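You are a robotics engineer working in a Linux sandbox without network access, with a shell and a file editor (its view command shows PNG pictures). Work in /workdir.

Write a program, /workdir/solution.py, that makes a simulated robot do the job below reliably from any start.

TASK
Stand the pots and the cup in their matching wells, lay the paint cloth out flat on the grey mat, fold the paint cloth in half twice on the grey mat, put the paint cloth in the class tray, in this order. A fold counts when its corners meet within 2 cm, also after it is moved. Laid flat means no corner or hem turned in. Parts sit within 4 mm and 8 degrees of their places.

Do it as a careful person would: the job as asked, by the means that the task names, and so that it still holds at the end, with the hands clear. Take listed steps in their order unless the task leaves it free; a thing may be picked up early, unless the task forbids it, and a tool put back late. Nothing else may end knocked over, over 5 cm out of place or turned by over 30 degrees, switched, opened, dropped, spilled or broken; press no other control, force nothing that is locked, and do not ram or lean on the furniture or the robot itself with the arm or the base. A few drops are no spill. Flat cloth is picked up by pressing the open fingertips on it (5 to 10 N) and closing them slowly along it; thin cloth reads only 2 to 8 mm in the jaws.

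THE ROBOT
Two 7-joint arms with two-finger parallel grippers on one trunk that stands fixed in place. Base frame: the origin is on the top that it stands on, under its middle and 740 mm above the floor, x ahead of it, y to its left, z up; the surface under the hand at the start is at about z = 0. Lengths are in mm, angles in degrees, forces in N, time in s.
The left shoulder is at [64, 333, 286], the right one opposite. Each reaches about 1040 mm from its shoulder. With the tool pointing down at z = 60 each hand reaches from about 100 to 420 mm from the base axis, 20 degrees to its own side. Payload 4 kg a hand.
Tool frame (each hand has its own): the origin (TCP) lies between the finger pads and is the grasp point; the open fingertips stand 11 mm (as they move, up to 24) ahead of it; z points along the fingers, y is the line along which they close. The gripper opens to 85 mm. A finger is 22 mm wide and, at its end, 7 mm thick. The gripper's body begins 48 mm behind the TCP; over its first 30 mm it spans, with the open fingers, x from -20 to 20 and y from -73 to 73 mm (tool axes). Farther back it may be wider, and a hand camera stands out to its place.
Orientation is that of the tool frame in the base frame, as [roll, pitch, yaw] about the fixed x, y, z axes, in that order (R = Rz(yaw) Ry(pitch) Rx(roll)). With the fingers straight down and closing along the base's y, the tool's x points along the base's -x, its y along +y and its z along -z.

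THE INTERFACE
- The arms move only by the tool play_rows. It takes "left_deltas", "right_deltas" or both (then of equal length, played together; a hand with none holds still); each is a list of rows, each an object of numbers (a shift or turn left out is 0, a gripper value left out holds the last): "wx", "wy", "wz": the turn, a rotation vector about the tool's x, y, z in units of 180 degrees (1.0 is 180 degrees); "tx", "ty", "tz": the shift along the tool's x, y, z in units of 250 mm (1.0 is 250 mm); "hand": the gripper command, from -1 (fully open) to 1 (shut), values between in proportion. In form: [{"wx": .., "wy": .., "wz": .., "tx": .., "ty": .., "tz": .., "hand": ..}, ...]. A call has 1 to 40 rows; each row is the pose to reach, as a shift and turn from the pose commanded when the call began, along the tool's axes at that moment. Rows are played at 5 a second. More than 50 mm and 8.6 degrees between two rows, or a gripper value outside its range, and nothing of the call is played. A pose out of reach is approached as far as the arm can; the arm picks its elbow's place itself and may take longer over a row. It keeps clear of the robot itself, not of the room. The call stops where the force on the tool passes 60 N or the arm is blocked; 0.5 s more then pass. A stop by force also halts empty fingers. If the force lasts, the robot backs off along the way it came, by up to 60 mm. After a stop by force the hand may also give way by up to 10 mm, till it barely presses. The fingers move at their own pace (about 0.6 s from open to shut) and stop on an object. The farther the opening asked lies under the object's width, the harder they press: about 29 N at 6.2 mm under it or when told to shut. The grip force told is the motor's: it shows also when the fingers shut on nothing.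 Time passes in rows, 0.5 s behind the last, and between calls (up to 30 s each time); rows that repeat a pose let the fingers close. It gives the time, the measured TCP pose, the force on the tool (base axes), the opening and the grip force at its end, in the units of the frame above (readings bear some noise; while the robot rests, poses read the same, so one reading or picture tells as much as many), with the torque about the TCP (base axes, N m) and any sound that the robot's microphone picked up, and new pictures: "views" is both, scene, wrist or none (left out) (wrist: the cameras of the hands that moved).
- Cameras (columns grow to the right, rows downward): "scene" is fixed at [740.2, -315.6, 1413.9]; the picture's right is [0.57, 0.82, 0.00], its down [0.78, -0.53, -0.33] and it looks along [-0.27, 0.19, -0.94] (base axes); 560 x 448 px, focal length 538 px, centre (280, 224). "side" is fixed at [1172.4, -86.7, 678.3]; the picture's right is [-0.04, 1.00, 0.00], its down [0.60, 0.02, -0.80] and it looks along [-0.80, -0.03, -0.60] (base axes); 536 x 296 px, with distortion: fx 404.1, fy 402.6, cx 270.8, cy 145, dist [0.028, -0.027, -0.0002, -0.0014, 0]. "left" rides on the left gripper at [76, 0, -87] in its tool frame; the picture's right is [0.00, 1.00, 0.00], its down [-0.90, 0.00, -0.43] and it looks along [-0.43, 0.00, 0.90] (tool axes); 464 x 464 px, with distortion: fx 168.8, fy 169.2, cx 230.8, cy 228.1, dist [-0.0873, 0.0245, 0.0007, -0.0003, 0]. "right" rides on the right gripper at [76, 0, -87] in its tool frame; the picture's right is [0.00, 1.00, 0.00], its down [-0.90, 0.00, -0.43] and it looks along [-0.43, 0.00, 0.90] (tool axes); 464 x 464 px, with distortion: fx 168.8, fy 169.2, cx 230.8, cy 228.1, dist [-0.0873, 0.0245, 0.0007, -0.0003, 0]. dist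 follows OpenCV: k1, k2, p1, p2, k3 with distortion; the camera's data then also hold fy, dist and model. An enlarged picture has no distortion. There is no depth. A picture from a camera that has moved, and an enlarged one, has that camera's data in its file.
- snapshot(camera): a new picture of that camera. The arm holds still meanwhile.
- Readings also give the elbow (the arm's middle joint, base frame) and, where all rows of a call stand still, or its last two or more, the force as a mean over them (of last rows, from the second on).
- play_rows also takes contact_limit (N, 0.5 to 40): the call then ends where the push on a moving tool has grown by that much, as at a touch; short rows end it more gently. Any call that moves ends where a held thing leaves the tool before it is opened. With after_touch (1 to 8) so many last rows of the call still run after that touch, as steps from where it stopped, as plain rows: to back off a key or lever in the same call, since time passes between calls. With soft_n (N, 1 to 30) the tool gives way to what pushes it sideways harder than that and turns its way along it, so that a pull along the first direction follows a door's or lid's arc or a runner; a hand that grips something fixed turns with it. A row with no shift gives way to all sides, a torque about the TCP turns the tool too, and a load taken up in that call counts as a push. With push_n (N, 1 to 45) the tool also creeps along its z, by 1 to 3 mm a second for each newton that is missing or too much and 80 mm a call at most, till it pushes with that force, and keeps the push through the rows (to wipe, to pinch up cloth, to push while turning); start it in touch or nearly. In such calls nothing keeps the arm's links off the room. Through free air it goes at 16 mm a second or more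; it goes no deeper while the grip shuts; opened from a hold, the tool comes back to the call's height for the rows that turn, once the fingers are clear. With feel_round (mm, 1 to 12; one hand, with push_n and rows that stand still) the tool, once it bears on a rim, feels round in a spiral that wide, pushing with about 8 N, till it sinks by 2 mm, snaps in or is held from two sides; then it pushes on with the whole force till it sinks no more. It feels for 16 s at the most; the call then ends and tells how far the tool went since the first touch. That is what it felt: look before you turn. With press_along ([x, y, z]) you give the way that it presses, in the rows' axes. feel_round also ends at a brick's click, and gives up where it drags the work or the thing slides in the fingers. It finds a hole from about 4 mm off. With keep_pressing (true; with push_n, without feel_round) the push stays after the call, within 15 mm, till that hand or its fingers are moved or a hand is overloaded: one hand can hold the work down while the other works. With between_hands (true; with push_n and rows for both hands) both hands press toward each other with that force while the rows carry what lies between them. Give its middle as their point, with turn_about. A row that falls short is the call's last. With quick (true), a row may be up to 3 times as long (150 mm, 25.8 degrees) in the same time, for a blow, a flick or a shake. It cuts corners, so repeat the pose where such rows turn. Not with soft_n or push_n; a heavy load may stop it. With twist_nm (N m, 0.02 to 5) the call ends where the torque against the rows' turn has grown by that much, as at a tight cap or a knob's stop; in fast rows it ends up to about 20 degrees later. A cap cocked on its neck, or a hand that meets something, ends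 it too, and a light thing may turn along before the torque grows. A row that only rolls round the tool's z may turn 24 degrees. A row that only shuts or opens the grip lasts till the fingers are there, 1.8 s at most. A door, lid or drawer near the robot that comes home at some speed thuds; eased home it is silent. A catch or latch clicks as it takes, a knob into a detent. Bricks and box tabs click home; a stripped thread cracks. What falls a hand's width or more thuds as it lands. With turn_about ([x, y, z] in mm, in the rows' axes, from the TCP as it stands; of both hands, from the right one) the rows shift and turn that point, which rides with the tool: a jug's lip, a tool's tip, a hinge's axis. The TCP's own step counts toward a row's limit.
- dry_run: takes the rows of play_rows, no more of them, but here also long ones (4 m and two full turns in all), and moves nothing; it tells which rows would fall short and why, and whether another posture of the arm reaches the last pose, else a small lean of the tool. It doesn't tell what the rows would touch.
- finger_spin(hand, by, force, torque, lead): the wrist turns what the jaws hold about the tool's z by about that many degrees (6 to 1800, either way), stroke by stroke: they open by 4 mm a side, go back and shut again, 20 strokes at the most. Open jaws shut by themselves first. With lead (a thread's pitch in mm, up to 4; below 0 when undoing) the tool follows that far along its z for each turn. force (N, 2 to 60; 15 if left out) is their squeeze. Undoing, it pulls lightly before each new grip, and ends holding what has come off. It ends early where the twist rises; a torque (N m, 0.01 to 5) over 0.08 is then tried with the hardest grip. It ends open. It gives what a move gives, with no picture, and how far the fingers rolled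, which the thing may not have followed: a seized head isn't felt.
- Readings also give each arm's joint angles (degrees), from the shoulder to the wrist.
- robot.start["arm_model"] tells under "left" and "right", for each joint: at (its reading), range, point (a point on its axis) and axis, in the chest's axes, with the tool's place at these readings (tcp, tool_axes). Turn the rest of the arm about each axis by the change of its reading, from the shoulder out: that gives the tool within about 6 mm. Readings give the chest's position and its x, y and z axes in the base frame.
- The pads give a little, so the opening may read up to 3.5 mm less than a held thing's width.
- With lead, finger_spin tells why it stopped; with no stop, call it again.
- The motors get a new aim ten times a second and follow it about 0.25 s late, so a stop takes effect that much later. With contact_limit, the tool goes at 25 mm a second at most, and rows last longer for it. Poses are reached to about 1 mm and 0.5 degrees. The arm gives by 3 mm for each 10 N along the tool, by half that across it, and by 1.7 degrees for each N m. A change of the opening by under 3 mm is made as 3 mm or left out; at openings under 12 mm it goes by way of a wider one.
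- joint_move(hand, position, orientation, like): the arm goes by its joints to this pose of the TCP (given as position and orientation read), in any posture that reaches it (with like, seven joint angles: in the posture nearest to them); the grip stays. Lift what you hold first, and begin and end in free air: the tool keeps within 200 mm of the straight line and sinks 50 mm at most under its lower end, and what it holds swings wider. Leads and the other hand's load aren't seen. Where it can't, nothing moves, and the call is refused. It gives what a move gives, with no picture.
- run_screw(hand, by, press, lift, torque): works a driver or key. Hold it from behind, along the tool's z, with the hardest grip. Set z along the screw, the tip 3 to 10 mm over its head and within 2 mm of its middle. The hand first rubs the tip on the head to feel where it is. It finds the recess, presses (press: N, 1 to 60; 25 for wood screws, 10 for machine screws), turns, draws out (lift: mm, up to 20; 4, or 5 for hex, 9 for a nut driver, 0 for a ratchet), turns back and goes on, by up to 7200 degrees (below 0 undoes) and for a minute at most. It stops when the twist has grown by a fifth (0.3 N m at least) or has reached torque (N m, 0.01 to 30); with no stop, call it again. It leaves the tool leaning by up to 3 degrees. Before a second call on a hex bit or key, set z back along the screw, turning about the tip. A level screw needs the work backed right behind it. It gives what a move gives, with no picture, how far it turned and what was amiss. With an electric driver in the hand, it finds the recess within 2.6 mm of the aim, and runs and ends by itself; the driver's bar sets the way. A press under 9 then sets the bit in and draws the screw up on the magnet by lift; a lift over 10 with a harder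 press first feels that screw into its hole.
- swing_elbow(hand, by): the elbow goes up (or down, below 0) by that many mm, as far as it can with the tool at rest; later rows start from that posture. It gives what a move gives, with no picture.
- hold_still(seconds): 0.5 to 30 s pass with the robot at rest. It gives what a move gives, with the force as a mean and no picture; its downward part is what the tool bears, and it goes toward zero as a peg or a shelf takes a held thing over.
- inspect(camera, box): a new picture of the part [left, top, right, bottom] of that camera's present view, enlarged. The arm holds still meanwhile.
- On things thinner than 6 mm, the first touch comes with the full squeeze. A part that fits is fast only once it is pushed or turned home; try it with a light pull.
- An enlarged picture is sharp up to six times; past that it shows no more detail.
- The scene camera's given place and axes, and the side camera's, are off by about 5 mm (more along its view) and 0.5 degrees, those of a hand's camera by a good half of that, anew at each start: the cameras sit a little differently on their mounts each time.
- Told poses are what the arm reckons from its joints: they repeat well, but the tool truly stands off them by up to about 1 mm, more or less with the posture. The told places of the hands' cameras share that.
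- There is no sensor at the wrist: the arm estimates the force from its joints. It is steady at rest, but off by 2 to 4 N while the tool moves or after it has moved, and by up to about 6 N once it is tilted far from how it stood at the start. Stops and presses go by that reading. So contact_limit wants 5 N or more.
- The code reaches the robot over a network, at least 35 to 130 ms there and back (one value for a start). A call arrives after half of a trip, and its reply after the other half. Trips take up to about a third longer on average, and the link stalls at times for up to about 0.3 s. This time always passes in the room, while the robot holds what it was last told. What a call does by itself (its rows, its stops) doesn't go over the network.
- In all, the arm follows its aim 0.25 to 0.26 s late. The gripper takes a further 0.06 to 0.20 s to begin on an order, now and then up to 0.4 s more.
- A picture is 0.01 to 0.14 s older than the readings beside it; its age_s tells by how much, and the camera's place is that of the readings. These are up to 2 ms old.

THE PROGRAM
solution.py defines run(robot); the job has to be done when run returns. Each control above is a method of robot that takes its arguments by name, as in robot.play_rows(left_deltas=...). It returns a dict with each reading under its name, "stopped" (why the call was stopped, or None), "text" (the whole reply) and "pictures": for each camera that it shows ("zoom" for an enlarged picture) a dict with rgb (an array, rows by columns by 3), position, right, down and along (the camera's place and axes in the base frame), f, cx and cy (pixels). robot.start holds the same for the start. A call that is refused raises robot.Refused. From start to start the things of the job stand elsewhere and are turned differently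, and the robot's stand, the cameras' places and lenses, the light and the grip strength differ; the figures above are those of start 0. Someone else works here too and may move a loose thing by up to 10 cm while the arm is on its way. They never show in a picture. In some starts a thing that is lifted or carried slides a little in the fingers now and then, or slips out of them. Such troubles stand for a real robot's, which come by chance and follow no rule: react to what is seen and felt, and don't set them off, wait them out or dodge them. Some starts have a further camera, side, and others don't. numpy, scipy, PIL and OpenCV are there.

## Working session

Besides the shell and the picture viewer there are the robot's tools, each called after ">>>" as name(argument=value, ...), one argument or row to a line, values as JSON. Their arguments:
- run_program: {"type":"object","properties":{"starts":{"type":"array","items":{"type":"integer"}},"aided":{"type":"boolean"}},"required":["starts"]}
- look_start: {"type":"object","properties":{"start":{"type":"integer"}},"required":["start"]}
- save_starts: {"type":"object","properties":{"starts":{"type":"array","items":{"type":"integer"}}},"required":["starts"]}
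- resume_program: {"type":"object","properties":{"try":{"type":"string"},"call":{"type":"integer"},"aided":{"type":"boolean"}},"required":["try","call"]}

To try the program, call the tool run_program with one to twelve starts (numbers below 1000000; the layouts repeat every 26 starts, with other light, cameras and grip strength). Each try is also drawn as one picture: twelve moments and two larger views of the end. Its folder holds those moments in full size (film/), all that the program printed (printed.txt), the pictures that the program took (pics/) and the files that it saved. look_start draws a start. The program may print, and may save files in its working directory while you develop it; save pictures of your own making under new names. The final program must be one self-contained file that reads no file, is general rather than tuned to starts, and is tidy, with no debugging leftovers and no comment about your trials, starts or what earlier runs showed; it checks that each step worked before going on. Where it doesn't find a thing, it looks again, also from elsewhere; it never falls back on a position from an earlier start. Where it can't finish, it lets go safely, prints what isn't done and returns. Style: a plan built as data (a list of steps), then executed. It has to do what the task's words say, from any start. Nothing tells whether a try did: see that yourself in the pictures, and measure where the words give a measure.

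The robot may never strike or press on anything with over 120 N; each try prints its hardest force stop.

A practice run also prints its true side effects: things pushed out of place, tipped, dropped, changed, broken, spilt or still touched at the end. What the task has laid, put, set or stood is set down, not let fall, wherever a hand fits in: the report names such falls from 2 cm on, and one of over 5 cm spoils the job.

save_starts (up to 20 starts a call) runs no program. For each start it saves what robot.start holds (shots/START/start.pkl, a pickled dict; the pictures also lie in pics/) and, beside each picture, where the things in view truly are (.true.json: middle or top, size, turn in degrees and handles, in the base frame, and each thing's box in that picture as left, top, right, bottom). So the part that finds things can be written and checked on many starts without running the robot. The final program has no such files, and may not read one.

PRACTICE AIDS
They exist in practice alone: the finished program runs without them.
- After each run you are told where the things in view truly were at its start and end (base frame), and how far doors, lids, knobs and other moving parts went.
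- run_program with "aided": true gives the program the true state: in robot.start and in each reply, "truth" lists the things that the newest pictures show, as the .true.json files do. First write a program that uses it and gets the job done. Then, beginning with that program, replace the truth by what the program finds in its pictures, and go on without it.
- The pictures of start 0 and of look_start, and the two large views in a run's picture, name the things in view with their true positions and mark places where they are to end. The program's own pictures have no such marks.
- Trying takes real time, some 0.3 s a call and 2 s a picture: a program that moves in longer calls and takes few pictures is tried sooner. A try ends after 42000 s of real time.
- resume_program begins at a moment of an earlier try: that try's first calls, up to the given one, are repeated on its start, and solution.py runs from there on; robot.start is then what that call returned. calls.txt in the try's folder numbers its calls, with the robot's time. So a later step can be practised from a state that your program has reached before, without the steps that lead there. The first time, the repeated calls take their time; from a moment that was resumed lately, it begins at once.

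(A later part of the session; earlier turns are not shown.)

```bash
cd /workdir; cat src/g_work.py src/h_plan.py src/x_dev.py
```

```text
HEM_INSET, RIDGE_INSET, PLEAT = 15.0, 44.0, 22.0
OVERHANG, MAT_MARGIN = 10.0, 28.0
OUTWARD = {"left": np.array([0.0, 1.0]), "right": np.array([0.0, -1.0])}
AHEAD = np.array([1.0, 0.0])
KITE_HANG, WIDEST_SPAN = 425.0, 440.0
ONE_LAYER = 3.4
CREASE_INSET = 14.0
SLACK = (16.0, 11.0)

Span = collections.namedtuple("Span", "bias length limit")
SPANS = {"long": Span(0.0, LONG - 2 * HEM_INSET, LONG - 5), "short": Span(90.0, SHORT - 2 * HEM_INSET, SHORT - 5),
         "long or diagonal": Span(10.0, 360.0, WIDEST_SPAN), "short or more": Span(90.0, 250.0, WIDEST_SPAN)}
Fold = collections.namedtuple("Fold", "width length doubled reach")
FIRST_FOLD = Fold(SHORT, LONG, False, 510.0)
SECOND_FOLD = Fold(LONG, SHORT / 2, True, 640.0)


def corner_pinch(corner, span=SPANS["long"]):
    """A pinch at a corner that makes a pleat along one of its hems and keeps off its very tip."""
    if not corner.side:
        return Pinch(corner.place(RIDGE_INSET + 4, 0), corner.course)
    if span.bias < 45:
        return Pinch(corner.place(HEM_INSET, RIDGE_INSET), corner.course + 90)
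    return Pinch(corner.place(RIDGE_INSET, HEM_INSET), corner.course)


def trailing(points, course, length=130.0):
    """The points, each with the turn that cloth of this course makes as it is trailed through them."""
    path, turn = [(points[0], 0.0)], 0.0
    for start, end in zip(points, points[1:]):
        askew = math.radians(wrap(heading(end - start) - course - turn))
        turn += math.degrees(askew - 2 * math.atan(math.tan(askew / 2) * math.exp(-norm((end - start)[:2]) / length)))
        path.append((end, turn))
    return path


class ClothWork:
    """Lays the cloth flat, folds it twice and puts it in the tray.

    The table's far edge serves as a smoother: a corner that hangs over it and is drawn back can't turn in."""

    def __init__(self, rig, pots):
        self.rig, self.pots, self.hands = rig, pots, ClothHands(rig)
        self.mat = None
        self.place = None
        self.laid = None
        self.depth = SHORT
        self.missed = []
        self.grips = {}
        self.repairs = 0
        self.sighted = None
        self.quad = None

    def note_tray(self):
        self.hands.tray, self.hands.posts = self.pots.tray, np.vstack([ROBOT_POSTS, self.pots.posts(None)[2:]])

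    def find_mat(self):
        self.place = self.pots.cloth[:, :2].mean(axis=0)
        self.note_tray()
        rough = find_mat(self.rig.view("scene"))
        centre = rough.centre if rough else np.array([400.0, 100.0])
        for hand, shift in (("right", (140, -40)), ("right", (200, -150)), ("left", (140, 40))):
            self.hands.hover(hand, centre + shift, 400)
            self.mat = find_mat(self.rig.view(hand))
            log("MAT", self.mat)  #D
            if self.mat and self.mat.edge:
                return
        raise Trouble("the grey mat and the table's edge weren't found")

    def lane(self, leeway):
        """The y at which both hands work best, at most this far from the mat's middle."""
        return float(np.clip(0, self.mat.centre[1] - leeway, self.mat.centre[1] + leeway))

    @property
    def middle(self):
        return self.lane(45)

    def on_mat(self, quad):
        return bool((np.abs(quad - self.mat.centre) < MAT_SIZE / 2).all())

    def on_table(self, xy):
        """Whether both fingers of a pinch at this place find the table under them."""
        return xy[0] < self.mat.edge - 35 and xy[1] > self.pots.tray.centre[1] - 90

    def sight(self, hand, place, radius, height=1.0):
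        sight = ClothSight(self.hands.look(hand, place, radius), place, radius + 40, height)
        report(self, sight, hand)  #D
        return sight

    def find_cloth(self, radius=290.0, height=1.0):
        """A sight of the whole cloth: where it was left, or else anywhere on the table."""
        for place in np.array([self.place, self.mat.centre, (280, -330), (480, -330), (300, 330), (230, 0)], float):
            sight = self.sight("right" if place[1] < 300 else "left", place, radius, height)
            if sight.centre is not None and (sight.cut_off or norm(sight.centre - place) > 0.4 * radius):
                sight = self.sight("right" if sight.centre[1] < 300 else "left", sight.centre, radius, height)
            if sight.centre is not None:
                self.place = sight.centre
                return sight
        raise Trouble("the cloth wasn't found")

    def doubt(self, corner):
        """What speaks against pinching at a corner."""
        return 200 * (1 - corner.sure) + 70 * sum(norm(corner.xy - xy) < 30 for xy in self.missed[1:])

    def take(self, plan, corners):
        """Pinches as planned and notes how each corner sits in its hand, and how good a hold that is."""
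        for hand, corner in corners.items():
            self.grips[hand] = corner._replace(course=corner.course - plan.poses[hand].yaw)
            self.missed.append(corner.xy)
        self.hands.pinch(plan)
        self.missed, self.laid = [], None
        for hand in self.hands.held:
            flaw = 0.3 * (self.rig.gap(hand) > ONE_LAYER) if hand in corners else 0.15
            self.grips[hand] = self.grips[hand]._replace(score=self.grips[hand].score - flaw)

    def in_hand(self, hand):
        """The corner that a hand holds, as it is turned now."""
        grip = self.grips[hand]
        return grip._replace(xy=self.hands.tip(hand)[:2], course=grip.course + self.rig.pose(hand).yaw)

    @property
    def keeper(self):
        """The hand with the better hold."""
        return max(self.hands.held, key=lambda hand: self.grips[hand].score)

    def trail_moves(self, hand, corner, pinches, start, cost=0.0):
        """Moves that let the cloth hang by one corner beyond the table's edge and trail it onto the mat."""
        side = OUTWARD[hand][1]
        lane = self.middle + 50 if hand == "right" else max(-50, self.mat.centre[1] - 170)
        twists = (0,) if pinches else (0, 50, -50, 100, -100, 160, -160)
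        for veer, pull, lap, twist in itertools.product((20, 10, 0), (0, 110, 220, 330), (-360, 0, 360), twists):
            way = along(180 - side * veer)
            brink = np.array([self.mat.edge + 80, lane])
            end = brink + way * (375 + (brink[0] - self.mat.far + 10) / -way[0])
            turn = wrap(heading(-way) - corner.side * 30 - corner.course) + lap + twist
            middle = np.array([self.mat.centre[0], brink[1]])
            high = KITE_HANG + 65
            trail = [at(middle, high), at(brink, high), at(brink, 150), at((brink + end) / 2, 150), at(end, 150)]
            over = start[:2] + pull * unit(middle - start[:2])
            path = [(at(start, start[2] + 40), 0), (at(start[:2] + (over - start[:2]) / 3, max(start[2] + 40, 220)), 0),
                    (at(over, high), turn / 3)] + [(point, turn) for point in trail]
            if abs(turn) < 270:
                effort = 0.4 * (20 - veer) + 0.03 * pull + 0.08 * abs(turn) + 0.5 * abs(twist)
                yield Move(cost + effort, pinches, {hand: path}, (corner, way))

    def trail(self, plan):
        self.hands.carry(plan, 0, 1, speed=100)
        self.hands.carry(plan, 1, 5, rest=2)
        self.hands.carry(plan, 5, speed=160)
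        (hand,) = plan.ways
        self.place = self.hands.tip(hand)[:2] - 240 * plan.move.note[1]
        self.laid = "trailed"

    def take_corner(self, sight):
        """Trails the cloth by an open corner, or else by what sticks out most, so that a far corner comes to lie open."""
        moves = []
        for corner, span, hand in itertools.product(sight.corners[:3] + sight.tips()[:5], ("long", "short"), HANDS):
            pinch = corner_pinch(corner, SPANS[span])
            if (corner.side or span == "long") and self.on_table(pinch.xy):
                cost = self.doubt(corner) + 40 * (span == "short")
                moves += self.trail_moves(hand, corner, {hand: pinch}, at(pinch.xy, 0), cost)
        plan = self.hands.plan(moves)
        self.take(plan, {hand: plan.move.note[0] for hand in plan.poses})
        self.trail(plan)

    def trail_again(self):
        """Lets the cloth hang from the better hold alone and trails it onto the mat."""
        keeper = self.keeper
        if other(keeper) in self.hands.held:
            self.hands.release([other(keeper)])
        self.hands.go(self.hands.approach({}))
        self.trail(self.hands.plan(self.trail_moves(keeper, self.in_hand(keeper), {}, self.hands.tip(keeper))))

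    def drape(self, span, end, low=12.0):
        """Each hand's points that sweep cloth, held taut over this span, over the mat as far as x = end."""
        hang = 345.0 if span < 300 else 226.0 if span < 390 else 200.0
        sweep = [(1.25 * hang + 60, hang + 22), (1.05 * hang, hang - 3), (0.7 * hang, 0.88 * hang),
                 (0.35 * hang, 0.62 * hang), (0.13 * hang, 0.3 * hang), (0, low)]
        return {hand: [at((max(end - back, 260), self.middle) + OUTWARD[hand] * span / 2, z) for back, z in sweep]
                for hand in HANDS}

    def spread_moves(self, corners, kind, cost):
        """Moves that pinch these corners and hold the cloth up between both hands."""
        span = SPANS[kind]
        pinches = {hand: corner_pinch(corner, span) for hand, corner in corners.items()}
        if not all(self.on_table(pinch.xy) for pinch in pinches.values()):
            return
        grips = {hand: corners.get(hand) or self.in_hand(hand) for hand in HANDS}
        starts = {hand: at(pinches[hand].xy, 0) if hand in pinches else self.hands.tip(hand) for hand in HANDS}
        near = min(norm(starts["left"] - starts["right"]) - 10, span.length - 25)
        drape = self.drape(span.length, self.mat.edge + OVERHANG)
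        twists = [(0,) if hand in pinches and grips[hand].side else (0, 35, -35, 70, -70) for hand in HANDS]
        for laps, twist in itertools.product(itertools.product((0, -360, 360), repeat=2), itertools.product(*twists)):
            turns = {hand: wrap(heading(-OUTWARD[hand]) - grips[hand].side * span.bias - grips[hand].course) + lap + by
                     for hand, lap, by in zip(HANDS, laps, twist)}
            if max(map(abs, turns.values())) < 200:
                paths = {}
                for hand, start in starts.items():
                    high = at((400, self.middle) + OUTWARD[hand] * near / 2, 400 if span.bias > 45 else 340)
                    paths[hand] = [(at(start, max(start[2], 35)), 0), (at((start + high) / 2, high[2] - 80), turns[hand] / 2)]
                    paths[hand] += [(point, turns[hand]) for point in [high] + drape[hand]]
                effort = 0.2 * sum(map(abs, turns.values())) + 1.5 * sum(map(abs, twist))
                yield Move(cost + effort, pinches, paths, (corners, kind))

    def spread(self, moves):
        """Holds the cloth taut between both hands and lays it down; the hand with the better hold keeps it.

        A hem is laid over the table's edge. Anything else would slide off there, and is laid on the mat."""
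        plan = self.hands.plan(moves)
        corners, kind = plan.move.note
        self.take(plan, corners)
        self.hands.carry(plan, 0, 1, speed=100)
        self.hands.carry(plan, 1, 3, speed=170, rest=1)
        span = self.hands.stretch(SPANS[kind].limit) - 8
        log("SPAN", kind, round(span + 8), {h: round(self.grips[h].score, 2) for h in HANDS}); peek(self, "hang")  #D
        hem = all(self.grips[hand].side for hand in HANDS) and min(abs(span + 24 - side) for side in (LONG, SHORT)) < 13
        if not hem and span < 300:
            return self.trail_again()
        end = self.mat.edge + OVERHANG if hem else self.mat.far - 45
        paths = {hand: [(point, 0) for point in points] for hand, points in self.drape(span, end, 12 if hem else 35).items()}
        ways = follow({hand: self.rig.pose(hand) for hand in HANDS}, paths)
        if not ways:
            raise NoWay("the hands found no way to lay the cloth down")
        self.hands.go({hand: way[:1] for hand, way in ways.items()}, speed=140, rest=2)
        self.hands.go({hand: way[1:] for hand, way in ways.items()}, speed=130)
        peek(self, "edge")  #D
        self.depth = LONG if span < 300 else SHORT
        self.place = np.array([end - self.depth / 2 + 25, self.middle])
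        self.hands.release([other(self.keeper)], AHEAD, 60)
        self.laid = "over the edge" if hem else "on the mat"

    def take_hem(self, sight):
        """Spreads the cloth by a hem that lies open from end to end; tells whether there was one.

        A corner that is turned in is taken along to the table's edge, with either face down in turn."""
        moves = []
        for first, second, length in sight.hems():
            for left, right in ((first, second), (second, first)):
                flips = wrap(heading(sight.centre - left.xy) - heading(right.xy - left.xy)) > 0
                cost = 200 * (2 - left.score - right.score) + 20 * (length == SHORT) + 10 * flips
                if sight.frame:
                    cost += 300 * (min(left.tip, right.tip) > 0.85) + 150 * (flips != self.repairs % 2)
                kind = "long" if length == LONG else "short"
                moves += self.spread_moves({"left": left, "right": right}, kind, cost)
        self.repairs += bool(sight.frame)
        try:
            self.spread(moves)
        except NoWay:
            if self.hands.held:
                raise
            return False
        return True

    def take_next(self):
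        """While one hand keeps its hold, the other takes the far corner of a trail, or of doubled cloth the side
        corner that sticks out most: that one lies on top."""
        keeper, trailed = self.keeper, self.laid == "trailed"
        hand, held = other(keeper), self.hands.tip(keeper)[:2]
        sight = self.sight(hand, self.place, 190 if trailed else 250)
        if self.laid == "over the edge" and sight.share > 0.6:
            return self.draw_back(sight)
        if self.laid == "on the mat" and (sight.share > 0.78 or any(sight.hems())):
            return self.hands.release([keeper], AHEAD, 60)
        corners = [corner for corner in sight.corners + sight.tips()
                   if corner.xy[0] < self.mat.edge - 12 and norm(corner_pinch(corner).xy - held) > 150]
        merits = [4 * norm(held - corner.xy) if trailed else -1.5 * corner.xy[0] for corner in corners]
        moves = []
        for corner, merit in zip(corners, merits):
            short = not trailed and corner.side * wrap(heading(held - corner.xy) - corner.course) > 55
            cost = self.doubt(corner) + max(max(merits) - merit - 100 * trailed, 0)
            moves += self.spread_moves({hand: corner}, "short or more" if short else "long or diagonal", cost)
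        return self.spread(moves)

    def draw_back(self, sight):
        """Pins the cloth's near side, lets its held side hang over the table's edge, and draws it onto the mat."""
        keeper, places, ways = self.keeper, sight.places(28), {}
        near = self.mat.far - MAT_MARGIN - self.depth
        for hand in (other(keeper), keeper):
            pin = places[np.argmax(places @ (0.6 * OUTWARD[hand] - AHEAD))] + (6, 0) - 14 * OUTWARD[hand]
            if hand == keeper:
                self.hands.release([keeper], AHEAD, 60)
            ways[hand] = self.hands.pin(hand, pin, min(near + 34 - pin[0], -90) * AHEAD)
        peek(self, "over")  #D
        self.hands.draw(ways)
        self.place = np.array([near + self.depth / 2, sight.centre[1]])

    def free_idle_hands(self):
        """Lifts the hands that hold nothing off the table."""
        self.hands.held = {hand for hand in self.hands.held if self.rig.gap(hand) > 0.35}
        self.hands.pinning.clear()
        low = [hand for hand in HANDS if hand not in self.hands.held and self.hands.tip(hand)[2] < 60]
        if low:
            self.hands.release(low)

    def let_go(self):
        """Sets down on the mat whatever the hands still hold."""
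        self.free_idle_hands()
        tips = {hand: self.hands.tip(hand) for hand in self.hands.held}
        if tips:
            aside = self.hands.approach({})
            if aside:
                self.rig.move(aside)
            middle = np.mean(list(tips.values()), axis=0)
            self.place = np.array([self.mat.centre[0] + 20, self.middle])
            high = KITE_HANG if len(tips) == 1 else 260
            stages = [at(middle, max(middle[2], high)), at(self.place + (90, 0), high), at(self.place - (110, 0), 15)]
            ways = follow({hand: self.rig.pose(hand) for hand in tips},
                          {hand: [(stage + at(tip - middle, 0), 0) for stage in stages] for hand, tip in tips.items()})
            self.rig.move(ways or {hand: self.rig.pose(hand).but(z=60) for hand in tips}, speed=150)
            self.hands.release(list(tips))

    def withdraw(self):
        """Lets go of the cloth and takes both hands out of the way."""
        self.let_go()
        aside = self.hands.approach({})
        if aside:
            self.rig.move(aside)

    def is_flat(self):
        self.sighted = self.find_cloth()
        self.quad = np.array([corner.xy for corner in self.sighted.frame])
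        return self.sighted.lies_flat() and self.on_mat(self.quad)

    def lay_flat(self):
        """Works the cloth from hold to hold till it is seen to lie flat on the mat."""
        mishaps = 0
        for _ in range(V["rounds"]):
            try:
                if not self.hands.held:
                    if self.is_flat():
                        log("FLAT", self.rig.now["t"], self.rig.open)  #D
                        return
                    if not self.take_hem(self.sighted):
                        self.take_corner(self.sighted)
                    mishaps = 0
                elif self.laid:
                    self.take_next()
                    mishaps = 0
                else:
                    self.trail_again()
            except Mishap as mishap:
                log("MISHAP", mishap)  #D
                self.free_idle_hands()
                mishaps += 1
                if mishaps > 1 or isinstance(mishap, NoWay):
                    self.laid = None
                if mishaps > 2:
                    self.let_go()
                    mishaps = 0
        raise Trouble("the cloth wouldn't lie flat")

    def fold(self, fold):
        """Pinches the middle of the cloth's first and third side, lifts it so that it hangs doubled beyond the
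        table's edge, and draws it onto the mat."""
        ends = (self.quad[[0, 2]] + self.quad[[1, 3]]) / 2
        across = heading(self.quad[1] + self.quad[2] - self.quad[0] - self.quad[3])
        line = unit(ends[1] - ends[0])
        pinches = [Pinch(ends[0] + CREASE_INSET * line, across), Pinch(ends[1] - CREASE_INSET * line, across)]
        if fold.doubled:
            pinches[1] = Pinch(ends[1] - V["hin"] * line, across)
            log("HEM", ends.round(1).tolist(), "true", self.rig.C.round(1).tolist())  #D
        back = -V["drag"] * line * fold.doubled
        middle, hang = ends.mean(axis=0) + back, (fold.width - PINCH_GAP) / 2 + 3
        brink, ridge = self.mat.edge + 40, min(self.mat.far - MAT_MARGIN, fold.reach) - hang
        lane = self.lane(120 if fold.doubled else 45)
        points = [np.array([x, lane, z]) for x, z in ((middle[0], hang + 35), (brink, hang + 35), (brink, 35),
                                                      (ridge + 45, 25), (ridge, 4))]
        if fold.doubled:
            points[-2:] = [np.array([ridge + 45, lane, 28]), np.array([ridge, lane, V["lz"]])]
        moves = []
        for order in (HANDS, HANDS[::-1]):
            turn = wrap(heading(OUTWARD[order[1]]) - heading(line))
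            paths = {}
            for hand, pinch in zip(order, pinches):
                offset = pinch.xy + back - middle
                turned = [at(norm(offset) * along(heading(offset) + share * turn), 0) for share in (0.25, 0.5, 0.75, 1)]
                paths[hand] = [(at(middle + offset, z), 0) for z in (30 + 20 * fold.doubled, hang + 35)]
                paths[hand] += [(at(middle, hang + 35) + by, turn * (k + 1) / 4) for k, by in enumerate(turned[:3])]
                paths[hand] += [(point + turned[3], turn) for point in points]
            if abs(turn) < 120 and (turn > 0 or not fold.doubled):
                moves.append(Move(0.2 * abs(turn), dict(zip(order, pinches)), paths))
        plan = self.hands.plan(moves)
        if fold.doubled:
            self.hands.pinch_doubled(plan, next(iter(plan.poses)), back)
        else:
            self.hands.pinch(plan)
        self.hands.carry(plan, 0, 1, speed=80)
        peek(self, "foldlift", at(ends[1] + back, 35), 70)  #D
        self.hands.carry(plan, 1, 7, speed=130, rest=1)
        peek(self, "foldhang", at((brink, lane), hang / 2 + 35), 0.3 * LONG + 0.2 * fold.length)  #D
        self.hands.carry(plan, 7, speed=100)
        self.place = np.array([ridge + hang - fold.width / 4, lane])
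        peek(self, "foldlaid", at(self.place, 10), 0.3 * LONG + 0.2 * fold.length)  #D

    def shows_fold(self, fold, height):
        """Looks at the folded cloth and notes its outline, beginning with the side that faces the robot.
        Tells whether that is so near to the half of what was folded that the layers' corners must meet."""
        sight = self.find_cloth(math.hypot(fold.length, fold.width / 2) / 2 + 50, height)
        quad = sight.outline()
        self.quad = min((np.roll(quad, k, axis=0) for k in range(4)), key=lambda quad: quad[:2, 0].sum())
        if self.pots.tray.holds(sight.centre):
            self.quad = np.roll(self.quad, 1, axis=0)
        excess = sides_of(self.quad) - [fold.length, fold.width / 2] * 2
        filled = sight.share * LONG * SHORT / cv2.contourArea(self.quad.astype(np.float32))
        log("FOLDED excess", excess.round(1), round(sight.share, 3), round(filled, 3), "TRUE", mismatch(self.rig))  #D
        return bool((excess < SLACK * 2).all()) and excess.min() > -12 and abs(filled - 1) < 0.05

    def fold_once(self):
        self.quad = np.roll(self.quad, 1, axis=0)
        self.fold(FIRST_FOLD)
        self.hands.release(HANDS, -AHEAD)

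    def is_folded_once(self):
        return self.shows_fold(FIRST_FOLD, 2) and self.on_mat(self.quad)

    def fold_twice(self):
        self.fold(SECOND_FOLD)
        self.hands.held.clear()
        self.rig.play({hand: [(self.rig.pose(hand).shifted((-away, 0, up)), gap) for away, up, gap in V["rel"]] for hand in HANDS})

    def is_folded_twice(self):
        return self.shows_fold(SECOND_FOLD, 4) and self.on_mat(self.quad)

    def put_in_tray(self):
        """Pinches the middle of the last crease and trails the cloth over the tray's wall into the tray."""
        self.pots.check_tray()
        self.note_tray()
        tray, crease = self.pots.tray, self.quad[:2].mean(axis=0)
        course = heading(crease - self.quad.mean(axis=0))
        start, u = crease - CREASE_INSET * along(course), Tray.BAY[0]
        points = [at(start, 25), at(start + (-35, -45), 40), at(start + (-35, -120), 55)]
        points += [at(tray.place(uv), z) for uv, z in (((u + 5, 170), 75), ((u + 5, 90), 75), ((u, -10), 40), ((u, -60), 25), ((u, -85), 10))]
        plan = self.hands.plan([Move(0, {"right": Pinch(start, course + 90, V["cf"])}, {"right": trailing(points, course)})])
        self.hands.pinch(plan)
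        self.hands.carry(plan, 0, 1, speed=80)
        peek(self, "traylift", at(start, 10), 90)  #D
        self.hands.carry(plan, 1, 3, speed=90)
        peek(self, "trayturn", at(start + (30, -50), 20), 130)  #D
        self.hands.carry(plan, 3, 5, speed=90)
        peek(self, "traywall", at(tray.place((u, 160)), 20), 130)  #D
        self.hands.carry(plan, 5, speed=90)
        peek(self, "trayin", at(tray.place((u, 0)), 20), 130)  #D
        self.hands.release(["right"], 0.5 * along(tray.yaw + 90))
        self.place = tray.place(Tray.BAY)

    def is_in_tray(self):
        return self.shows_fold(SECOND_FOLD, Tray.FLOOR + 4) and self.pots.tray.holds(self.quad, 6)


Step = collections.namedtuple("Step", "what do check builds_on_last", defaults=(None, False))
SETBACKS = 8


def make_plan(pots, cloth):
    """The job's steps. One with no check of its own goes on till it sees that it is done."""
    return [Step("find the tray and its wells", pots.find_wells),
            *[Step(f"stand the {vessel.name} in its well", functools.partial(pots.stand, vessel)) for vessel in VESSELS],
            Step("find the grey mat", cloth.find_mat),
            Step("lay the cloth flat on the mat", cloth.lay_flat),
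            Step("fold the cloth once", cloth.fold_once, cloth.is_folded_once, True),
            Step("fold the cloth a second time", cloth.fold_twice, cloth.is_folded_twice, True),
            Step("put the cloth in the tray", cloth.put_in_tray, cloth.is_in_tray, True),
            Step("see that the pots and the cup still stand in their wells", pots.restand)]


def worked(step, cloth):
    try:
        step.do()
        return step.check is None or step.check()
    except Mishap as mishap:
        log("MISHAP", mishap)  #D
        cloth.let_go()
        return False


def execute(plan, cloth):
    """Does the steps in turn. After a setback it goes back to the last step whose result still holds."""
    index = setbacks = 0
    try:
        while index < len(plan):
            if worked(plan[index], cloth):
                log("DONE", plan[index].what, cloth.rig.now["t"])  #D
                index += 1
                continue
            setbacks += 1
            log("SETBACK", plan[index].what, cloth.rig.now["t"])  #D
            if setbacks > SETBACKS:
                raise Trouble("too many setbacks")
            while plan[index].builds_on_last and not (plan[index - 1].check and plan[index - 1].check()):
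                index -= 1
    except (Trouble, Mishap) as trouble:
        print(f"Stopped: {trouble}. Not done:", "; ".join(step.what for step in plan[index:]))
        log("TROUBLE", trouble)  #D


def run(robot):
    rig = Rig(robot)
    pots = PotWork(rig)
    cloth = ClothWork(rig, pots)
    try:  #D
        execute(make_plan(pots, cloth), cloth)
    except Exception:  #D
        import traceback; log(traceback.format_exc())  #D
    cloth.withdraw()
    log("END", rig.now["t"], round(time.time() - T0))  #D
import time
T0 = time.time()
def log(*a):
    with open('log.txt', 'a') as f: print(*a, file=f)
def thing(r, name):
    return [t for t in (r.get('truth') or []) if t['name'].startswith(name)]
def true_xy(g, v):
    t = thing(g.now, v.paint + ' ')
    return t[0]['centre'] if t else ''
def trace(g, hands, tag=''):
    L = g.now; g.n = getattr(g, 'n', 0) + 1
    log(f"     .{tag} t={L['t']} R{time.time()-T0:.0f}", *[f"{h[0]}:{L[h+'_position']} F{[round(v) for v in L[h+'_ft_force']]} g{L[h+'_finger_gap']} q{[round(v) for v in L[h+'_joint angles']]}".replace(', ',',') for h in hands], ' '.join(L.get('pictures') or {}))
    for l in L['text'].split('\n'):
        if not l.startswith(('t:', 'left_', 'right_', 'chest', 'left joints', 'right joints')): log('       !', l[:220])
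def truth(g, r=None, quiet=False):
    t = thing(r or g.now, 'paint cloth')
    if not t:
        t = thing(g.call('snapshot', camera='scene'), 'paint cloth')
    if t:
        t = t[0]; g.open = t.get('lies_open')
        if not quiet: log('  TRUE cloth', {k: v for k, v in t.items() if k not in ('name', 'box', 'corners')})
        return np.array(t['own_corners']), np.array(t['centre'])
V = dict(rounds=20, cap=6000, cf=8.0, hin=20, drag=32, up=20, hover=4.5, hover2=4.5, lz=18, rel=[(0, 0, 20), (0, 0, 40), (12, -3, 40), (26, -3, 40), (34, 4, 40), (36, 25, 40), (36, 60, 40)])
def short_truth(g, r=None):
    t = thing(r or g.now, 'paint cloth')
    if t: g.C = np.array(t[0]['own_corners']); g.open = t[0].get('lies_open')
    return (str(np.array(t[0]['own_corners']).round().astype(int).tolist()).replace(' ', ''), t[0].get('lies_open')) if t else None
def overtime():
    if time.time() - T0 > V.get('cap', 3000): raise Trouble('time')
def peek(W, tag, target=None, r=110):
    if target is not None and V.get('cams') and tag not in V.get('skip', ()):
        pics(W.rig, tag, target, r, V['cams'].get(tag, V['cams'][None]))
    elif V.get('peek', True):
        r = W.rig.call('snapshot', camera='scene'); log('PEEK', tag, r.get('t'), short_truth(W.rig, r))
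    overtime()
def report(W, sight, hand):
    g = W.rig; g.k = getattr(g, 'k', 0) + 1; T = short_truth(g); C = g.C[:, :2] if T else np.zeros((4, 2))
    log('SIGHT', g.k, hand, g.now['t'], T, [(int(np.argmin(np.linalg.norm(C - k.xy, axis=1))), round(float(np.min(np.linalg.norm(C - k.xy, axis=1)))), k.side, round(k.score, 2), round(k.tip, 1)) for k in sight.corners])
    G = sight.grid; im = np.ascontiguousarray(sight.picture.astype(np.uint8)); px = lambda p: tuple(int(round(x)) for x in G.cell(p)[::-1])
    for k in sight.corners:
        cv2.line(im, px(k.place(-5, -5)), px(k.place(55, -5)), (0, 255, 0), 1); cv2.line(im, px(k.place(-5, -5)), px(k.place(-5, 80)), (0, 255, 0), 1)
    for k, p in enumerate(C): cv2.circle(im, px(p), 4, [(0, 255, 0), (0, 255, 255), (0, 0, 255), (255, 0, 255)][k], 1)
    cv2.imwrite('sight%02d.png' % g.k, im[::-1, ::-1, ::-1])
    overtime()
def mismatch(g):
    if not hasattr(g, 'C'): return None
    C = g.C[:, :2]
    return round(norm(C[0] - C[1])), round(norm(C[2] - C[3])), round(max(norm(p - q) for p in C for q in C))
```

```bash
cd /workdir; cat src/f_sight.py; cat src/e20.py src/e22.py src/x_exp.py
```

```text
LONG, SHORT = 391.0, 272.0
STRIPES = (26.0, 41.5)


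def spots(firsts, seconds):
    return np.array(list(itertools.product(firsts, seconds)), float)


def sides_of(quad):
    return np.linalg.norm(np.roll(quad, -1, axis=0) - quad, axis=1)


class Corner(collections.namedtuple("Corner", "xy course side score tip")):
    """A corner of the cloth. Its long hem runs along course; its short hem goes off to the left (side 1) or right."""

    def place(self, on_long, on_short):
        return self.xy + on_long * along(self.course) + on_short * along(self.course + 90 * self.side)

    @property
    def sure(self):
        return self.score - 0.3 * (1 - self.tip)


class ClothSight:
    """What one picture shows of the cloth, on a level raster."""

    STRIPE_RUN = np.arange(4, 80, 8)
    LOOKS_OF_CORNER = (("plain", spots((4, 11, 18), STRIPE_RUN[2:])),
                       ("red", spots(STRIPES, STRIPE_RUN)),
                       ("plain", spots((33.7, 50), STRIPE_RUN)),
                       ("bare", spots((-4, -9), np.arange(-4, 80, 8))),
                       ("bare", spots(np.arange(-4, 54, 8), (-4, -9))))
    TIP = np.array([(6.0, 6.0), (5.0, 10.0), (10.0, 5.0)])

    def __init__(self, view, centre, radius=330.0, height=1.0):
        self.grid = grid = Grid.around(centre, radius, 1.5)
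        points = grid.points(height)
        self.seen = view.sample(view.clear, points) > 0.99
        r, g, b = np.log(view.sample(cv2.GaussianBlur(view.rgb, (0, 0), 0.5), points) + 6.0).transpose(2, 0, 1)
        tones = np.stack([r - g, b - g, g])
        inked = self.seen & (np.abs(tones[1] + 0.16) < 0.16)
        lines = ndimage.white_tophat(tones[0], 9) > 0.1
        from_bold, from_print = (ndimage.distance_transform_edt(~(inked & printed)) * grid.step
                                 for printed in (tones[0] > 0.52, (tones[0] > 0.52) | lines))
        beside = self.seen & (from_bold > 3) & (from_bold < 9) & (np.abs(tones[0]) < 0.14) & (tones[1] < -0.02)
        beige = np.median(tones[:, beside], axis=1) if beside.sum() > 60 else (0.02, -0.12, np.percentile(g, 97))
        red, blue, light = tones - np.reshape(beige, (3, 1, 1))
        hue = np.maximum.reduce([blue / 0.18, (blue + 0.057 * red) / -0.24, red / -0.15, red / 0.16 * (from_print > 5)])
        dark = ramp(light + 1.08 * np.maximum(red, 0) * (from_print <= 5), 0.0, -0.45)
        bare = ramp(0.65 * hue + 0.35 * dark, 0.3, 0.7)
        self.picture = view.sample(view.rgb, points)  #D
        self.maps = {"cloth": (1 - bare) * self.seen, "bare": bare * self.seen}
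        self.maps["red"] = self.maps["cloth"] * ramp(red, 0.15, 0.5)
        self.maps["plain"] = self.maps["cloth"] - self.maps["red"]

    def values(self, kind, xy):
        cells = np.moveaxis(self.grid.cell(xy), -1, 0)
        return ndimage.map_coordinates(self.maps[kind], cells, order=1)

    def patch(self):
        """The raster cells of the one patch of cloth that bears the most print."""
        solid = ndimage.binary_opening(self.maps["cloth"] > 0.5, iterations=3)
        solid = ndimage.binary_closing(solid, iterations=2)
        labels, count = ndimage.label(solid)
        weights = ndimage.sum(self.maps["red"] * ndimage.binary_dilation(self.maps["plain"] > 0.8, iterations=3) + 0.02,
                              labels, np.arange(1, count + 1))
        if count == 0 or weights.max() < 80:
            return np.zeros_like(solid)
        return ndimage.binary_fill_holes(labels == 1 + np.argmax(weights))

    def places(self, inset=0):
        """The places on the patch that lie at least this far inside it."""
        return self.grid.place(np.argwhere(ndimage.distance_transform_edt(self.patch) * self.grid.step > inset))

    @property
    def centre(self):
        return self.places().mean(axis=0) if self.patch.any() else None

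    @property
    def share(self):
        """The patch's area as a share of the whole cloth's."""
        return self.patch.sum() * self.grid.step ** 2 / (LONG * SHORT)

    @property
    def cut_off(self):
        """Whether the patch reaches to where the picture ends."""
        return bool((self.patch & ~ndimage.binary_erosion(self.seen, iterations=6)).any())

    def likeness(self, xy, course, side):
        """How well each part of a corner's pattern matches, for arrays of places and courses."""
        turn = np.radians(course)[..., None, None]
        ahead = np.concatenate([np.cos(turn), np.sin(turn)], -1)
        aside = side * np.concatenate([-np.sin(turn), np.cos(turn)], -1)
        return np.array([self.values(kind, xy[..., None, :] + at[:, :1] * ahead + at[:, 1:] * aside).mean(axis=-1)
                         for kind, at in self.LOOKS_OF_CORNER + (("plain", self.TIP),)])

    def corner_near(self, xy, course, side):
        def misfit(trial):
            parts = self.likeness(trial[:2], trial[2], side)
            edges = self.values("cloth", [Corner(trial[:2], trial[2], side, 0, 0).place(*at) for at in hems])
            return -parts[:5].sum() - 0.3 * parts[5] + 0.5 * np.abs(edges - 0.5).mean()

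        hems = np.vstack([spots([0], range(24, 70, 9)), spots(range(24, 58, 6), [0])])
        first = np.array([*xy, course])
        best = optimize.minimize(misfit, first, method="Nelder-Mead", options={
            "initial_simplex": first + np.vstack([np.zeros(3), 3 * np.eye(3)]), "xatol": 0.2, "fatol": 0.003}).x
        parts = self.likeness(best[:2], best[2], side)
        return Corner(best[:2], wrap(best[2]), side, float(parts[:5].prod() ** 0.5), float(parts[5]))

    def corners(self):
        """The corners that lie open with nothing around them, the clearest first."""
        share = self.grid.ring_mean(self.patch.astype(np.float32), 30)
        outside = ndimage.distance_transform_edt(~self.patch) * self.grid.step
        places = self.grid.place(2 * np.argwhere(((share > 0.1) & (share < 0.36) & (outside < 16))[::2, ::2]))
        courses = np.arange(0.0, 360.0, 6.0)
        found = []
        for side in (1, -1):
            scores = self.likeness(places[:, None], courses[None], side)[:5].prod(axis=0)
            while scores.size and scores.max() > 0.15:
                place, course = np.unravel_index(np.argmax(scores), scores.shape)
                found.append(self.corner_near(places[place], courses[course], side))
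                scores[np.linalg.norm(places - places[place], axis=1) < 35] = 0
        found = [corner for corner in found if corner.sure > 0.55]
        found += [corner for corner in self.frame if all(norm(corner.xy - seen.xy) > 20 for seen in found)
                  and self.values("cloth", [corner.place(8, 45), corner.place(45, 8)]).min() > 0.5]
        return sorted(found, key=lambda corner: -corner.sure)

    def frame(self):
        """If the cloth lies flat but for its corners: where these belong, in turn and beginning with a long hem."""
        if self.share < 0.9:
            return []
        quad = self.outline()
        quad = np.roll(quad, np.argmax(sides_of(quad)) % 2, axis=0)
        if np.abs(sides_of(quad) - [LONG, SHORT] * 2).max() > 10:
            return []
        courses = [heading(quad[k ^ 1] - quad[k]) for k in range(4)]
        return [Corner(xy, course, np.sign(wrap(heading(quad.mean(axis=0) - xy) - course)), 0.9, 0.0)
                for xy, course in zip(quad, courses)]

    def tips(self):
        """The points at which the patch sticks out, as corners of no known side. Stripes speak for a true corner."""
        places, tips = self.places(), []
        for turn in range(0, 360, 20) if len(places) else ():
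            xy = places[np.argmax(places @ along(turn))]
            near = places[np.linalg.norm(places - xy, axis=1) < 70]
            pointed = 1 - len(near) * self.grid.step ** 2 / (math.pi * 70 ** 2 / 2)
            score = 0.6 * min(pointed, 0.5) + min(self.values("red", near).mean(), 0.15)
            tips.append(Corner(xy, heading(near.mean(axis=0) - xy), 0, score, 1.0))
        tips.sort(key=lambda tip: -tip.score)
        return [tip for k, tip in enumerate(tips) if all(norm(tip.xy - better.xy) > 40 for better in tips[:k])]

    def hems(self):
        """Pairs of open corners with a whole hem between them, and that hem's length."""
        for first, second in itertools.combinations(self.corners, 2):
            line = second.xy - first.xy
            for length, turn in ((LONG, 0), (SHORT, 90)):
                askew = max(abs(wrap(first.course + turn * first.side - heading(line))),
                            abs(wrap(second.course + turn * second.side - heading(-line))))
                if first.side != second.side and -45 < norm(line) - length < 12 and askew < 25:
                    yield first, second, length

    def lies_flat(self):
        """Whether the whole cloth shows, with no corner or hem turned in."""
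        whole = [corner for corner in self.corners if corner.score > 0.6 and corner.tip > 0.85]
        if not self.frame or not all(any(norm(place.xy - c.xy) < 8 for c in whole) for place in self.frame):
            return False
        quad = np.array([corner.place(8, 8) for corner in self.frame])
        cover = [self.values("cloth", np.linspace(a, b, 60)) for a, b in zip(quad, np.roll(quad, -1, axis=0))]
        return ndimage.uniform_filter1d(np.concatenate(cover), 6).min() > 0.5

    def outline(self):
        """The corners, in turn, of the four straight lines that fit the patch's rim."""
        rims, _ = cv2.findContours(self.patch.astype(np.uint8), cv2.RETR_EXTERNAL, cv2.CHAIN_APPROX_NONE)
        rim = self.grid.place(max(rims, key=len)[:, 0, ::-1]).astype(np.float32)
        quad = cv2.boxPoints(cv2.minAreaRect(rim)).astype(float)
        for reach in (25, 8):
            lines = []
            for a, b in zip(quad, np.roll(quad, -1, axis=0)):
                way = unit(b - a)
                on, off = (rim - a) @ way, (rim - a) @ (-way[1], way[0])
                near = rim[(np.abs(off) < reach) & (on > 12) & (on < norm(b - a) - 12)]
                fit = cv2.fitLine(near, cv2.DIST_HUBER, 0, 0.01, 0.01).ravel() if len(near) > 20 else (*way, *a)
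                lines.append(cross((fit[2], fit[3], 1), (fit[2] + fit[0], fit[3] + fit[1], 1)))
            meets = np.array([cross(lines[k - 1], lines[k]) for k in range(4)], float)
            quad = meets[:, :2] / meets[:, 2:]
        return quad + [unit(xy - quad.mean(axis=0)) for xy in quad]


Mat = collections.namedtuple("Mat", "centre far edge")
MAT_SIZE = np.array([500.0, 540.0])


def find_mat(view):
    """The grey mat's middle, the x of its far side and that of the table's edge beyond it (or None)."""
    grid = Grid((0, -500), (950, 700), 3.0)
    seen = view.sample(view.clear, grid.points())
    red, blue, light = (view.sample(tone, grid.points()) for tone in view.tones)
    grey = ramp(blue, -0.08, -0.02) * ramp(np.abs(red + 0.04), 0.16, 0.10) * ramp(np.abs(light + 0.1), 0.6, 0.4)
    wood = ramp(red, 0.10, 0.16) * ramp(blue, -0.15, -0.25)
    size = (MAT_SIZE / grid.step).round().astype(int)
    score = cv2.blur(((grey - wood) * seen).astype(np.float32), tuple(size[::-1]), borderType=cv2.BORDER_CONSTANT)
    centre, share = grid.peak(score)
    if share < 0.3:
        return None
    far = centre[0] + MAT_SIZE[0] / 2
    beside = (np.abs(grid.y - centre[1]) < 220) & (seen > 0.99)
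    profile = (blue * beside).sum(axis=1) / np.maximum(beside.sum(axis=1), 1)
    rise = np.convolve(profile, [0.25] * 4 + [0] + [-0.25] * 4, "same")
    rise *= (np.abs(grid.x[:, 0] - far - 95) < 80) & (ndimage.minimum_filter1d(beside.sum(axis=1), 11) > 40)
    return Mat(centre, far, grid.x[np.argmax(rise), 0] if rise.max() > 0.06 else None)
STARTS = [1, 4, 5, 6, 7, 8, 16, 17, 20, 22, 13, 31]
LAND = [dict(lz=18, ll=0, lx=0, rel=[(0, 0, 20), (0, 0, 40), (12, -3, 40), (26, -3, 40), (34, 4, 40), (36, 25, 40), (36, 60, 40)]),
        dict(lz=27, ll=0, lx=0, rel=[(0, 0, 14), (0, 0, 26), (12, -6, 26), (24, -12, 26), (36, -12, 26), (42, 0, 26), (42, 50, 26)]),
        dict(lz=14, ll=0, lx=0, rel=[(0, 0, 20), (0, 0, 34), (0, 2, 34), (0, 20, 34), (0, 60, 34)])]
ORDERS = [('s24', 's42', 'edge', 'corner'), ('s42', 'edge', 's24', 'hard'), ('edge', 's24', 'corner', 's42'), ('s32', 'corner', 'hard', 'edge')]
def watch(g, H, W):
    crease = W.quad[:2]; top = crease[np.argmax(crease[:, 1])]
    for lean in ((0, 60), (10, 58), (20, 55), (30, 50), (40, 42)):
        pose = tip_pose(at(top + (0, 60), 58), 180 + heading(lean), lean)
        if easy('left', pose): break
    H.pinning.discard('left'); H.pinning.add('right')
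    if norm(g.pose('left').p - pose.p) < 90: g.move({'left': pose})
    else: g.move(H.approach({'left': pose}), gap=85)
    H.pinning = {'left'}
def regrasp(g, H, W, kind):
    q = W.quad; front = q[:2].mean(axis=0); inward = unit(q[2:].mean(axis=0) - front); creep = np.zeros(2)
    if kind[0] == 's':
        d = int(kind[1:]); wide, force, out = d + 18, 6, -inward; creep = inward / 2
        pose = tip_pose(at(front + (d - wide / 2) * inward, 2.5), heading(inward) + 90, -6 * inward)
    elif kind == 'corner':
        O = q[:2][np.argmin(q[:2, 1])]; out = -unit(inward + unit(front - O)); wide, force = 74, 4
        pose = tip_pose(at(O - 22 * out, 0), heading(out), (0, 0))
    else:
        inset, lean, force = (3, 0, 8) if kind == 'edge' else (17, 24, 14); wide, out = 50, -inward
        pose = tip_pose(at(front + inset * inward, 11 * math.sin(math.radians(lean))), heading(out), lean * out)
    pose = wound('right', pose)
    H.go(H.approach({'right': pose.shifted(45 * UP)}), gap=wide)
    H.press({'right': [(pressed(pose, wide, depth), wide) for depth in (-25, -12, -6, -3, -1, 0, 0, 0)]})
    f = g.now['right_ft_force'][2]; depth = np.clip(0.6 * (force - f), -2, 8)
    if kind[0] == 's': pics(g, kind + 'P', at(front, 10), 45, ('left',))
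    gaps = (wide, *np.linspace(wide, 13, round(wide / 8))[1:], 0, 0)
    H.held.add('right')
    H.press({'right': [(pressed(pose, x, depth).shifted(at(creep * (wide - max(x, 8)), 0)), x) for x in gaps]})
    log('GRASP', kind, f, round(depth, 1), g.gap('right'), g.now['right_ft_force'], H.tip('right').round(1), front.round(1))
    return out
def put_down(g, H, kind, out):
    H.held.clear(); p = g.pose('right')
    if kind[0] == 's': steps = [(4, 0, 18), (12, 0, 34), (20, 3, 34), (30, 12, 34), (32, 60, 34)]
    else: steps = [(0, 0, 20), (0, 1, 50), (0, 20, 50), (0, 60, 50)]
    g.play({'right': [(p.shifted(at(out * a, u)), x) for a, u, x in steps]})
def run(robot):
    import os, re
    S = int(re.search(r'start(\d+)', os.getcwd())[1]); k = STARTS.index(S)
    V.update(cap=7000, rounds=30, bares=False, hin=(18, 24, 14, 21)[k % 4], hf=(8, 8, 8, 11)[k % 4], **LAND[k % 3]); order = ORDERS[k // 3]
    log('VARIANT', k, V['hin'], V['hf'], k % 3, order)
    g = rig = Rig(robot); pots = PotWork(rig); W = ClothWork(rig, pots); H = W.hands
    try:
        plan = make_plan(pots, W); n = [s.what for s in plan].index('fold the cloth a second time')
        execute(plan[:n], W); overtime()
        V['cams'] = {None: ('scene',), 'foldlift': ('left',), 'foldlaid': ('left', 'scene')}
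        W.fold_twice(); ok = W.is_folded_twice(); log('TWICE', ok, W.quad.round().tolist(), spread_of(g.C))
        for i, kind in enumerate(order):
            before = g.C.copy(); watch(g, H, W); front = W.quad[:2].mean(axis=0)
            pics(g, 'c%d' % i, at(front + (12, 68), 10), 40, ('left',))
            out = regrasp(g, H, W, kind); p = g.pose('right')
            pics(g, kind + 'C', at(front + (12, 30), 10), 45, ('left',))
            if i < 3:
                H.go({'right': [p.shifted(at(4 * out, 20)), p.shifted(at(14 * out, 55))]}, speed=80, rest=1)
                pics(g, kind + 'L', at(front + (15, 30), 30), 60, ('left',))
                H.go({'right': [p.shifted(at(26 * out, 25)), p.shifted(at(42 * out, 7))]}, speed=80)
                gap = g.gap('right'); put_down(g, H, kind, out); W.place = W.place + 38 * out
                W.is_folded_twice()
            else:
                tray = pots.tray; u = 27; s = H.tip('right')[:2]; course = heading(front - W.quad.mean(axis=0))
                pts = [at(s, 25), at(s + (-25, -45), 40), at(s + (-10, -120), 55)] + [at(tray.place(uv), z) for uv, z in (((u + 5, 170), 75), ((u + 5, 90), 75), ((u, -10), 40), ((u, -60), 25), ((u, -85), 14))]
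                H.go(follow({'right': p}, {'right': trailing(pts, course)}), speed=90); gap = g.gap('right')
                put_down(g, H, kind, 0.5 * along(tray.yaw - 90)); H.pinning.clear(); W.place = tray.place(Tray.BAY); W.is_in_tray()
            log('CYCLE', i, kind, gap, spread_of(before), '->', spread_of(g.C), (before - before.mean(axis=0))[:, :2].round().astype(int).tolist(), (g.C - g.C.mean(axis=0))[:, :2].round().astype(int).tolist())
    except Exception as e:
        import traceback; log(traceback.format_exc())
    log('END', rig.now['t'], round(time.time() - T0))

VARS = {43: dict(drag=34, dy=3), 44: dict(drag=46, dy=-3, hover=7, hover2=12)}
def run(robot):
    g, W, H = setup(robot, 2500); v = VARS[trial()]; log('VARIANT', v); V.update(v)
    V['cams'] = {None: ('scene',), 'tent': ('left',), 'shut': ('left',), 'foldlift': ('left',), 'foldlaid': ('left', 'scene')}
    try:
        C = corners(g); hem = C[:, :2].mean(axis=0) + (1, v.get('dy', 0))
        W.quad = hem + np.array([(-138, 196), (-138, -196), (0, -196), (0, 196)]) + np.outer([1, 1, -1, -1], (0, v.get('skew', 0)))
        W.fold_twice(); ok = W.is_folded_twice(); log('TWICE', ok, W.quad.round().tolist(), spread_of(g.C))
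    except Exception as e:
        import traceback; log(traceback.format_exc())
    log('END', g.now['t'], round(time.time() - T0))
import os, re
SETUP = {7: ([495.12, -363.32], [2.68, -0.5, -1.94, 0.13, -0.13, -0.09], (408., 121.)), 6: ([496.75, -312.22], [0.08, -3.25, -1.7, -0.22, -0.14, 0.03], (411., 172.)), 13: ([495.66, -313.28], [-0.88, 2.07, 3.25, -0.07, 0.74, 0.47], (411., 166.))}
def setup(robot, cap=2400):
    global T0; T0 = time.time()
    g = Rig(robot); S = int(re.search(r'start(\d+)', os.getcwd())[1]); V.update(cap=cap)
    tray, mount, mat = SETUP[S]
    g.mount['right'] = np.array(mount)
    P = PotWork.__new__(PotWork); P.rig = g; P.tray = Tray(tray, 0, []); W = ClothWork(g, P)
    W.mat = Mat(np.array(mat), mat[0] + 250, mat[0] + 290); W.hands.tray = P.tray
    P.check_tray = lambda: None; P.lies = {}; P.stood = set()
    return g, W, W.hands
def pics(g, tag, target, r=110, cams=('scene', 'side')):
    g.np = getattr(g, 'np', 0) + 1
    for cam in cams:
        if cam in HANDS: v = g.as_view(cam, g.call('snapshot', camera=cam)['pictures'][cam])
        else:
            g.fixed = getattr(g, 'fixed', {})
            if cam not in g.fixed:
                try: g.fixed[cam] = View(g.robot.snapshot(camera=cam)['pictures'][cam])
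                except Exception: g.fixed[cam] = None
            v = g.fixed[cam]
            if v is None: continue
        px = v.pixels([target + r * np.array(d) for d in np.vstack([np.eye(3), -np.eye(3)])])
        c = v.pixels([target])[0]; h = min(max((px.max(0) - px.min(0)).max() / 2, 30), 140)
        box = np.clip([c - h, c + h], 0, v.rgb.shape[1::-1]).round().astype(int).ravel().tolist()
        try: z = g.call('inspect', camera=cam, box=box)
        except g.robot.Refused as e: log('inspect refused', e); continue
        cv2.imwrite('x%02d_%s_%s.png' % (g.np, tag, cam), np.asarray(z['pictures']['zoom']['rgb'])[..., ::-1])
        t = short_truth(g, z)
    log('PIC', g.np, tag, g.now['t'], t, {h: (tip_of(g.pose(h)).round().astype(int).tolist(), round(g.pose(h).yaw), g.gap(h)) for h in HANDS})
    overtime()
def trial(): return int(re.search(r'(\d+)_start', os.getcwd())[1]) if re.search(r'(\d+)_start', os.getcwd()) else 0
def corners(g):
    short_truth(g, g.call('snapshot', camera='scene')); return g.C.copy()
def spread_of(C): return round(max(norm(p - q) for p in C for q in C))
def arm_balls(hand, pose, gap=50):
    j = posture(hand, pose)[0]; wrist = pose.p - WRIST_TO_TCP * pose.axes[:, 2]
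    out = unit(at(wrist - SHOULDER[hand], 0)); s = math.radians(j[1])
    elbow = SHOULDER[hand] + UPPER_ARM * (math.sin(s) * out + math.cos(s) * UP)
    b = hand_balls(gap); B = [np.hstack([pose.p + b[:, :3] @ pose.axes.T, b[:, 3:]])]
    for a, c in ((SHOULDER[hand], elbow), (elbow, wrist)): B.append(np.hstack([np.linspace(a, c, 10), np.full((10, 1), 52)]))
    return np.vstack(B)
def arms_room(l, r):
    a, b = arm_balls('left', l), arm_balls('right', r)
    return round(float((np.linalg.norm(a[:, None, :3] - b[None, :, :3], axis=2) - a[:, 3:] - b[:, 3]).min()))
```

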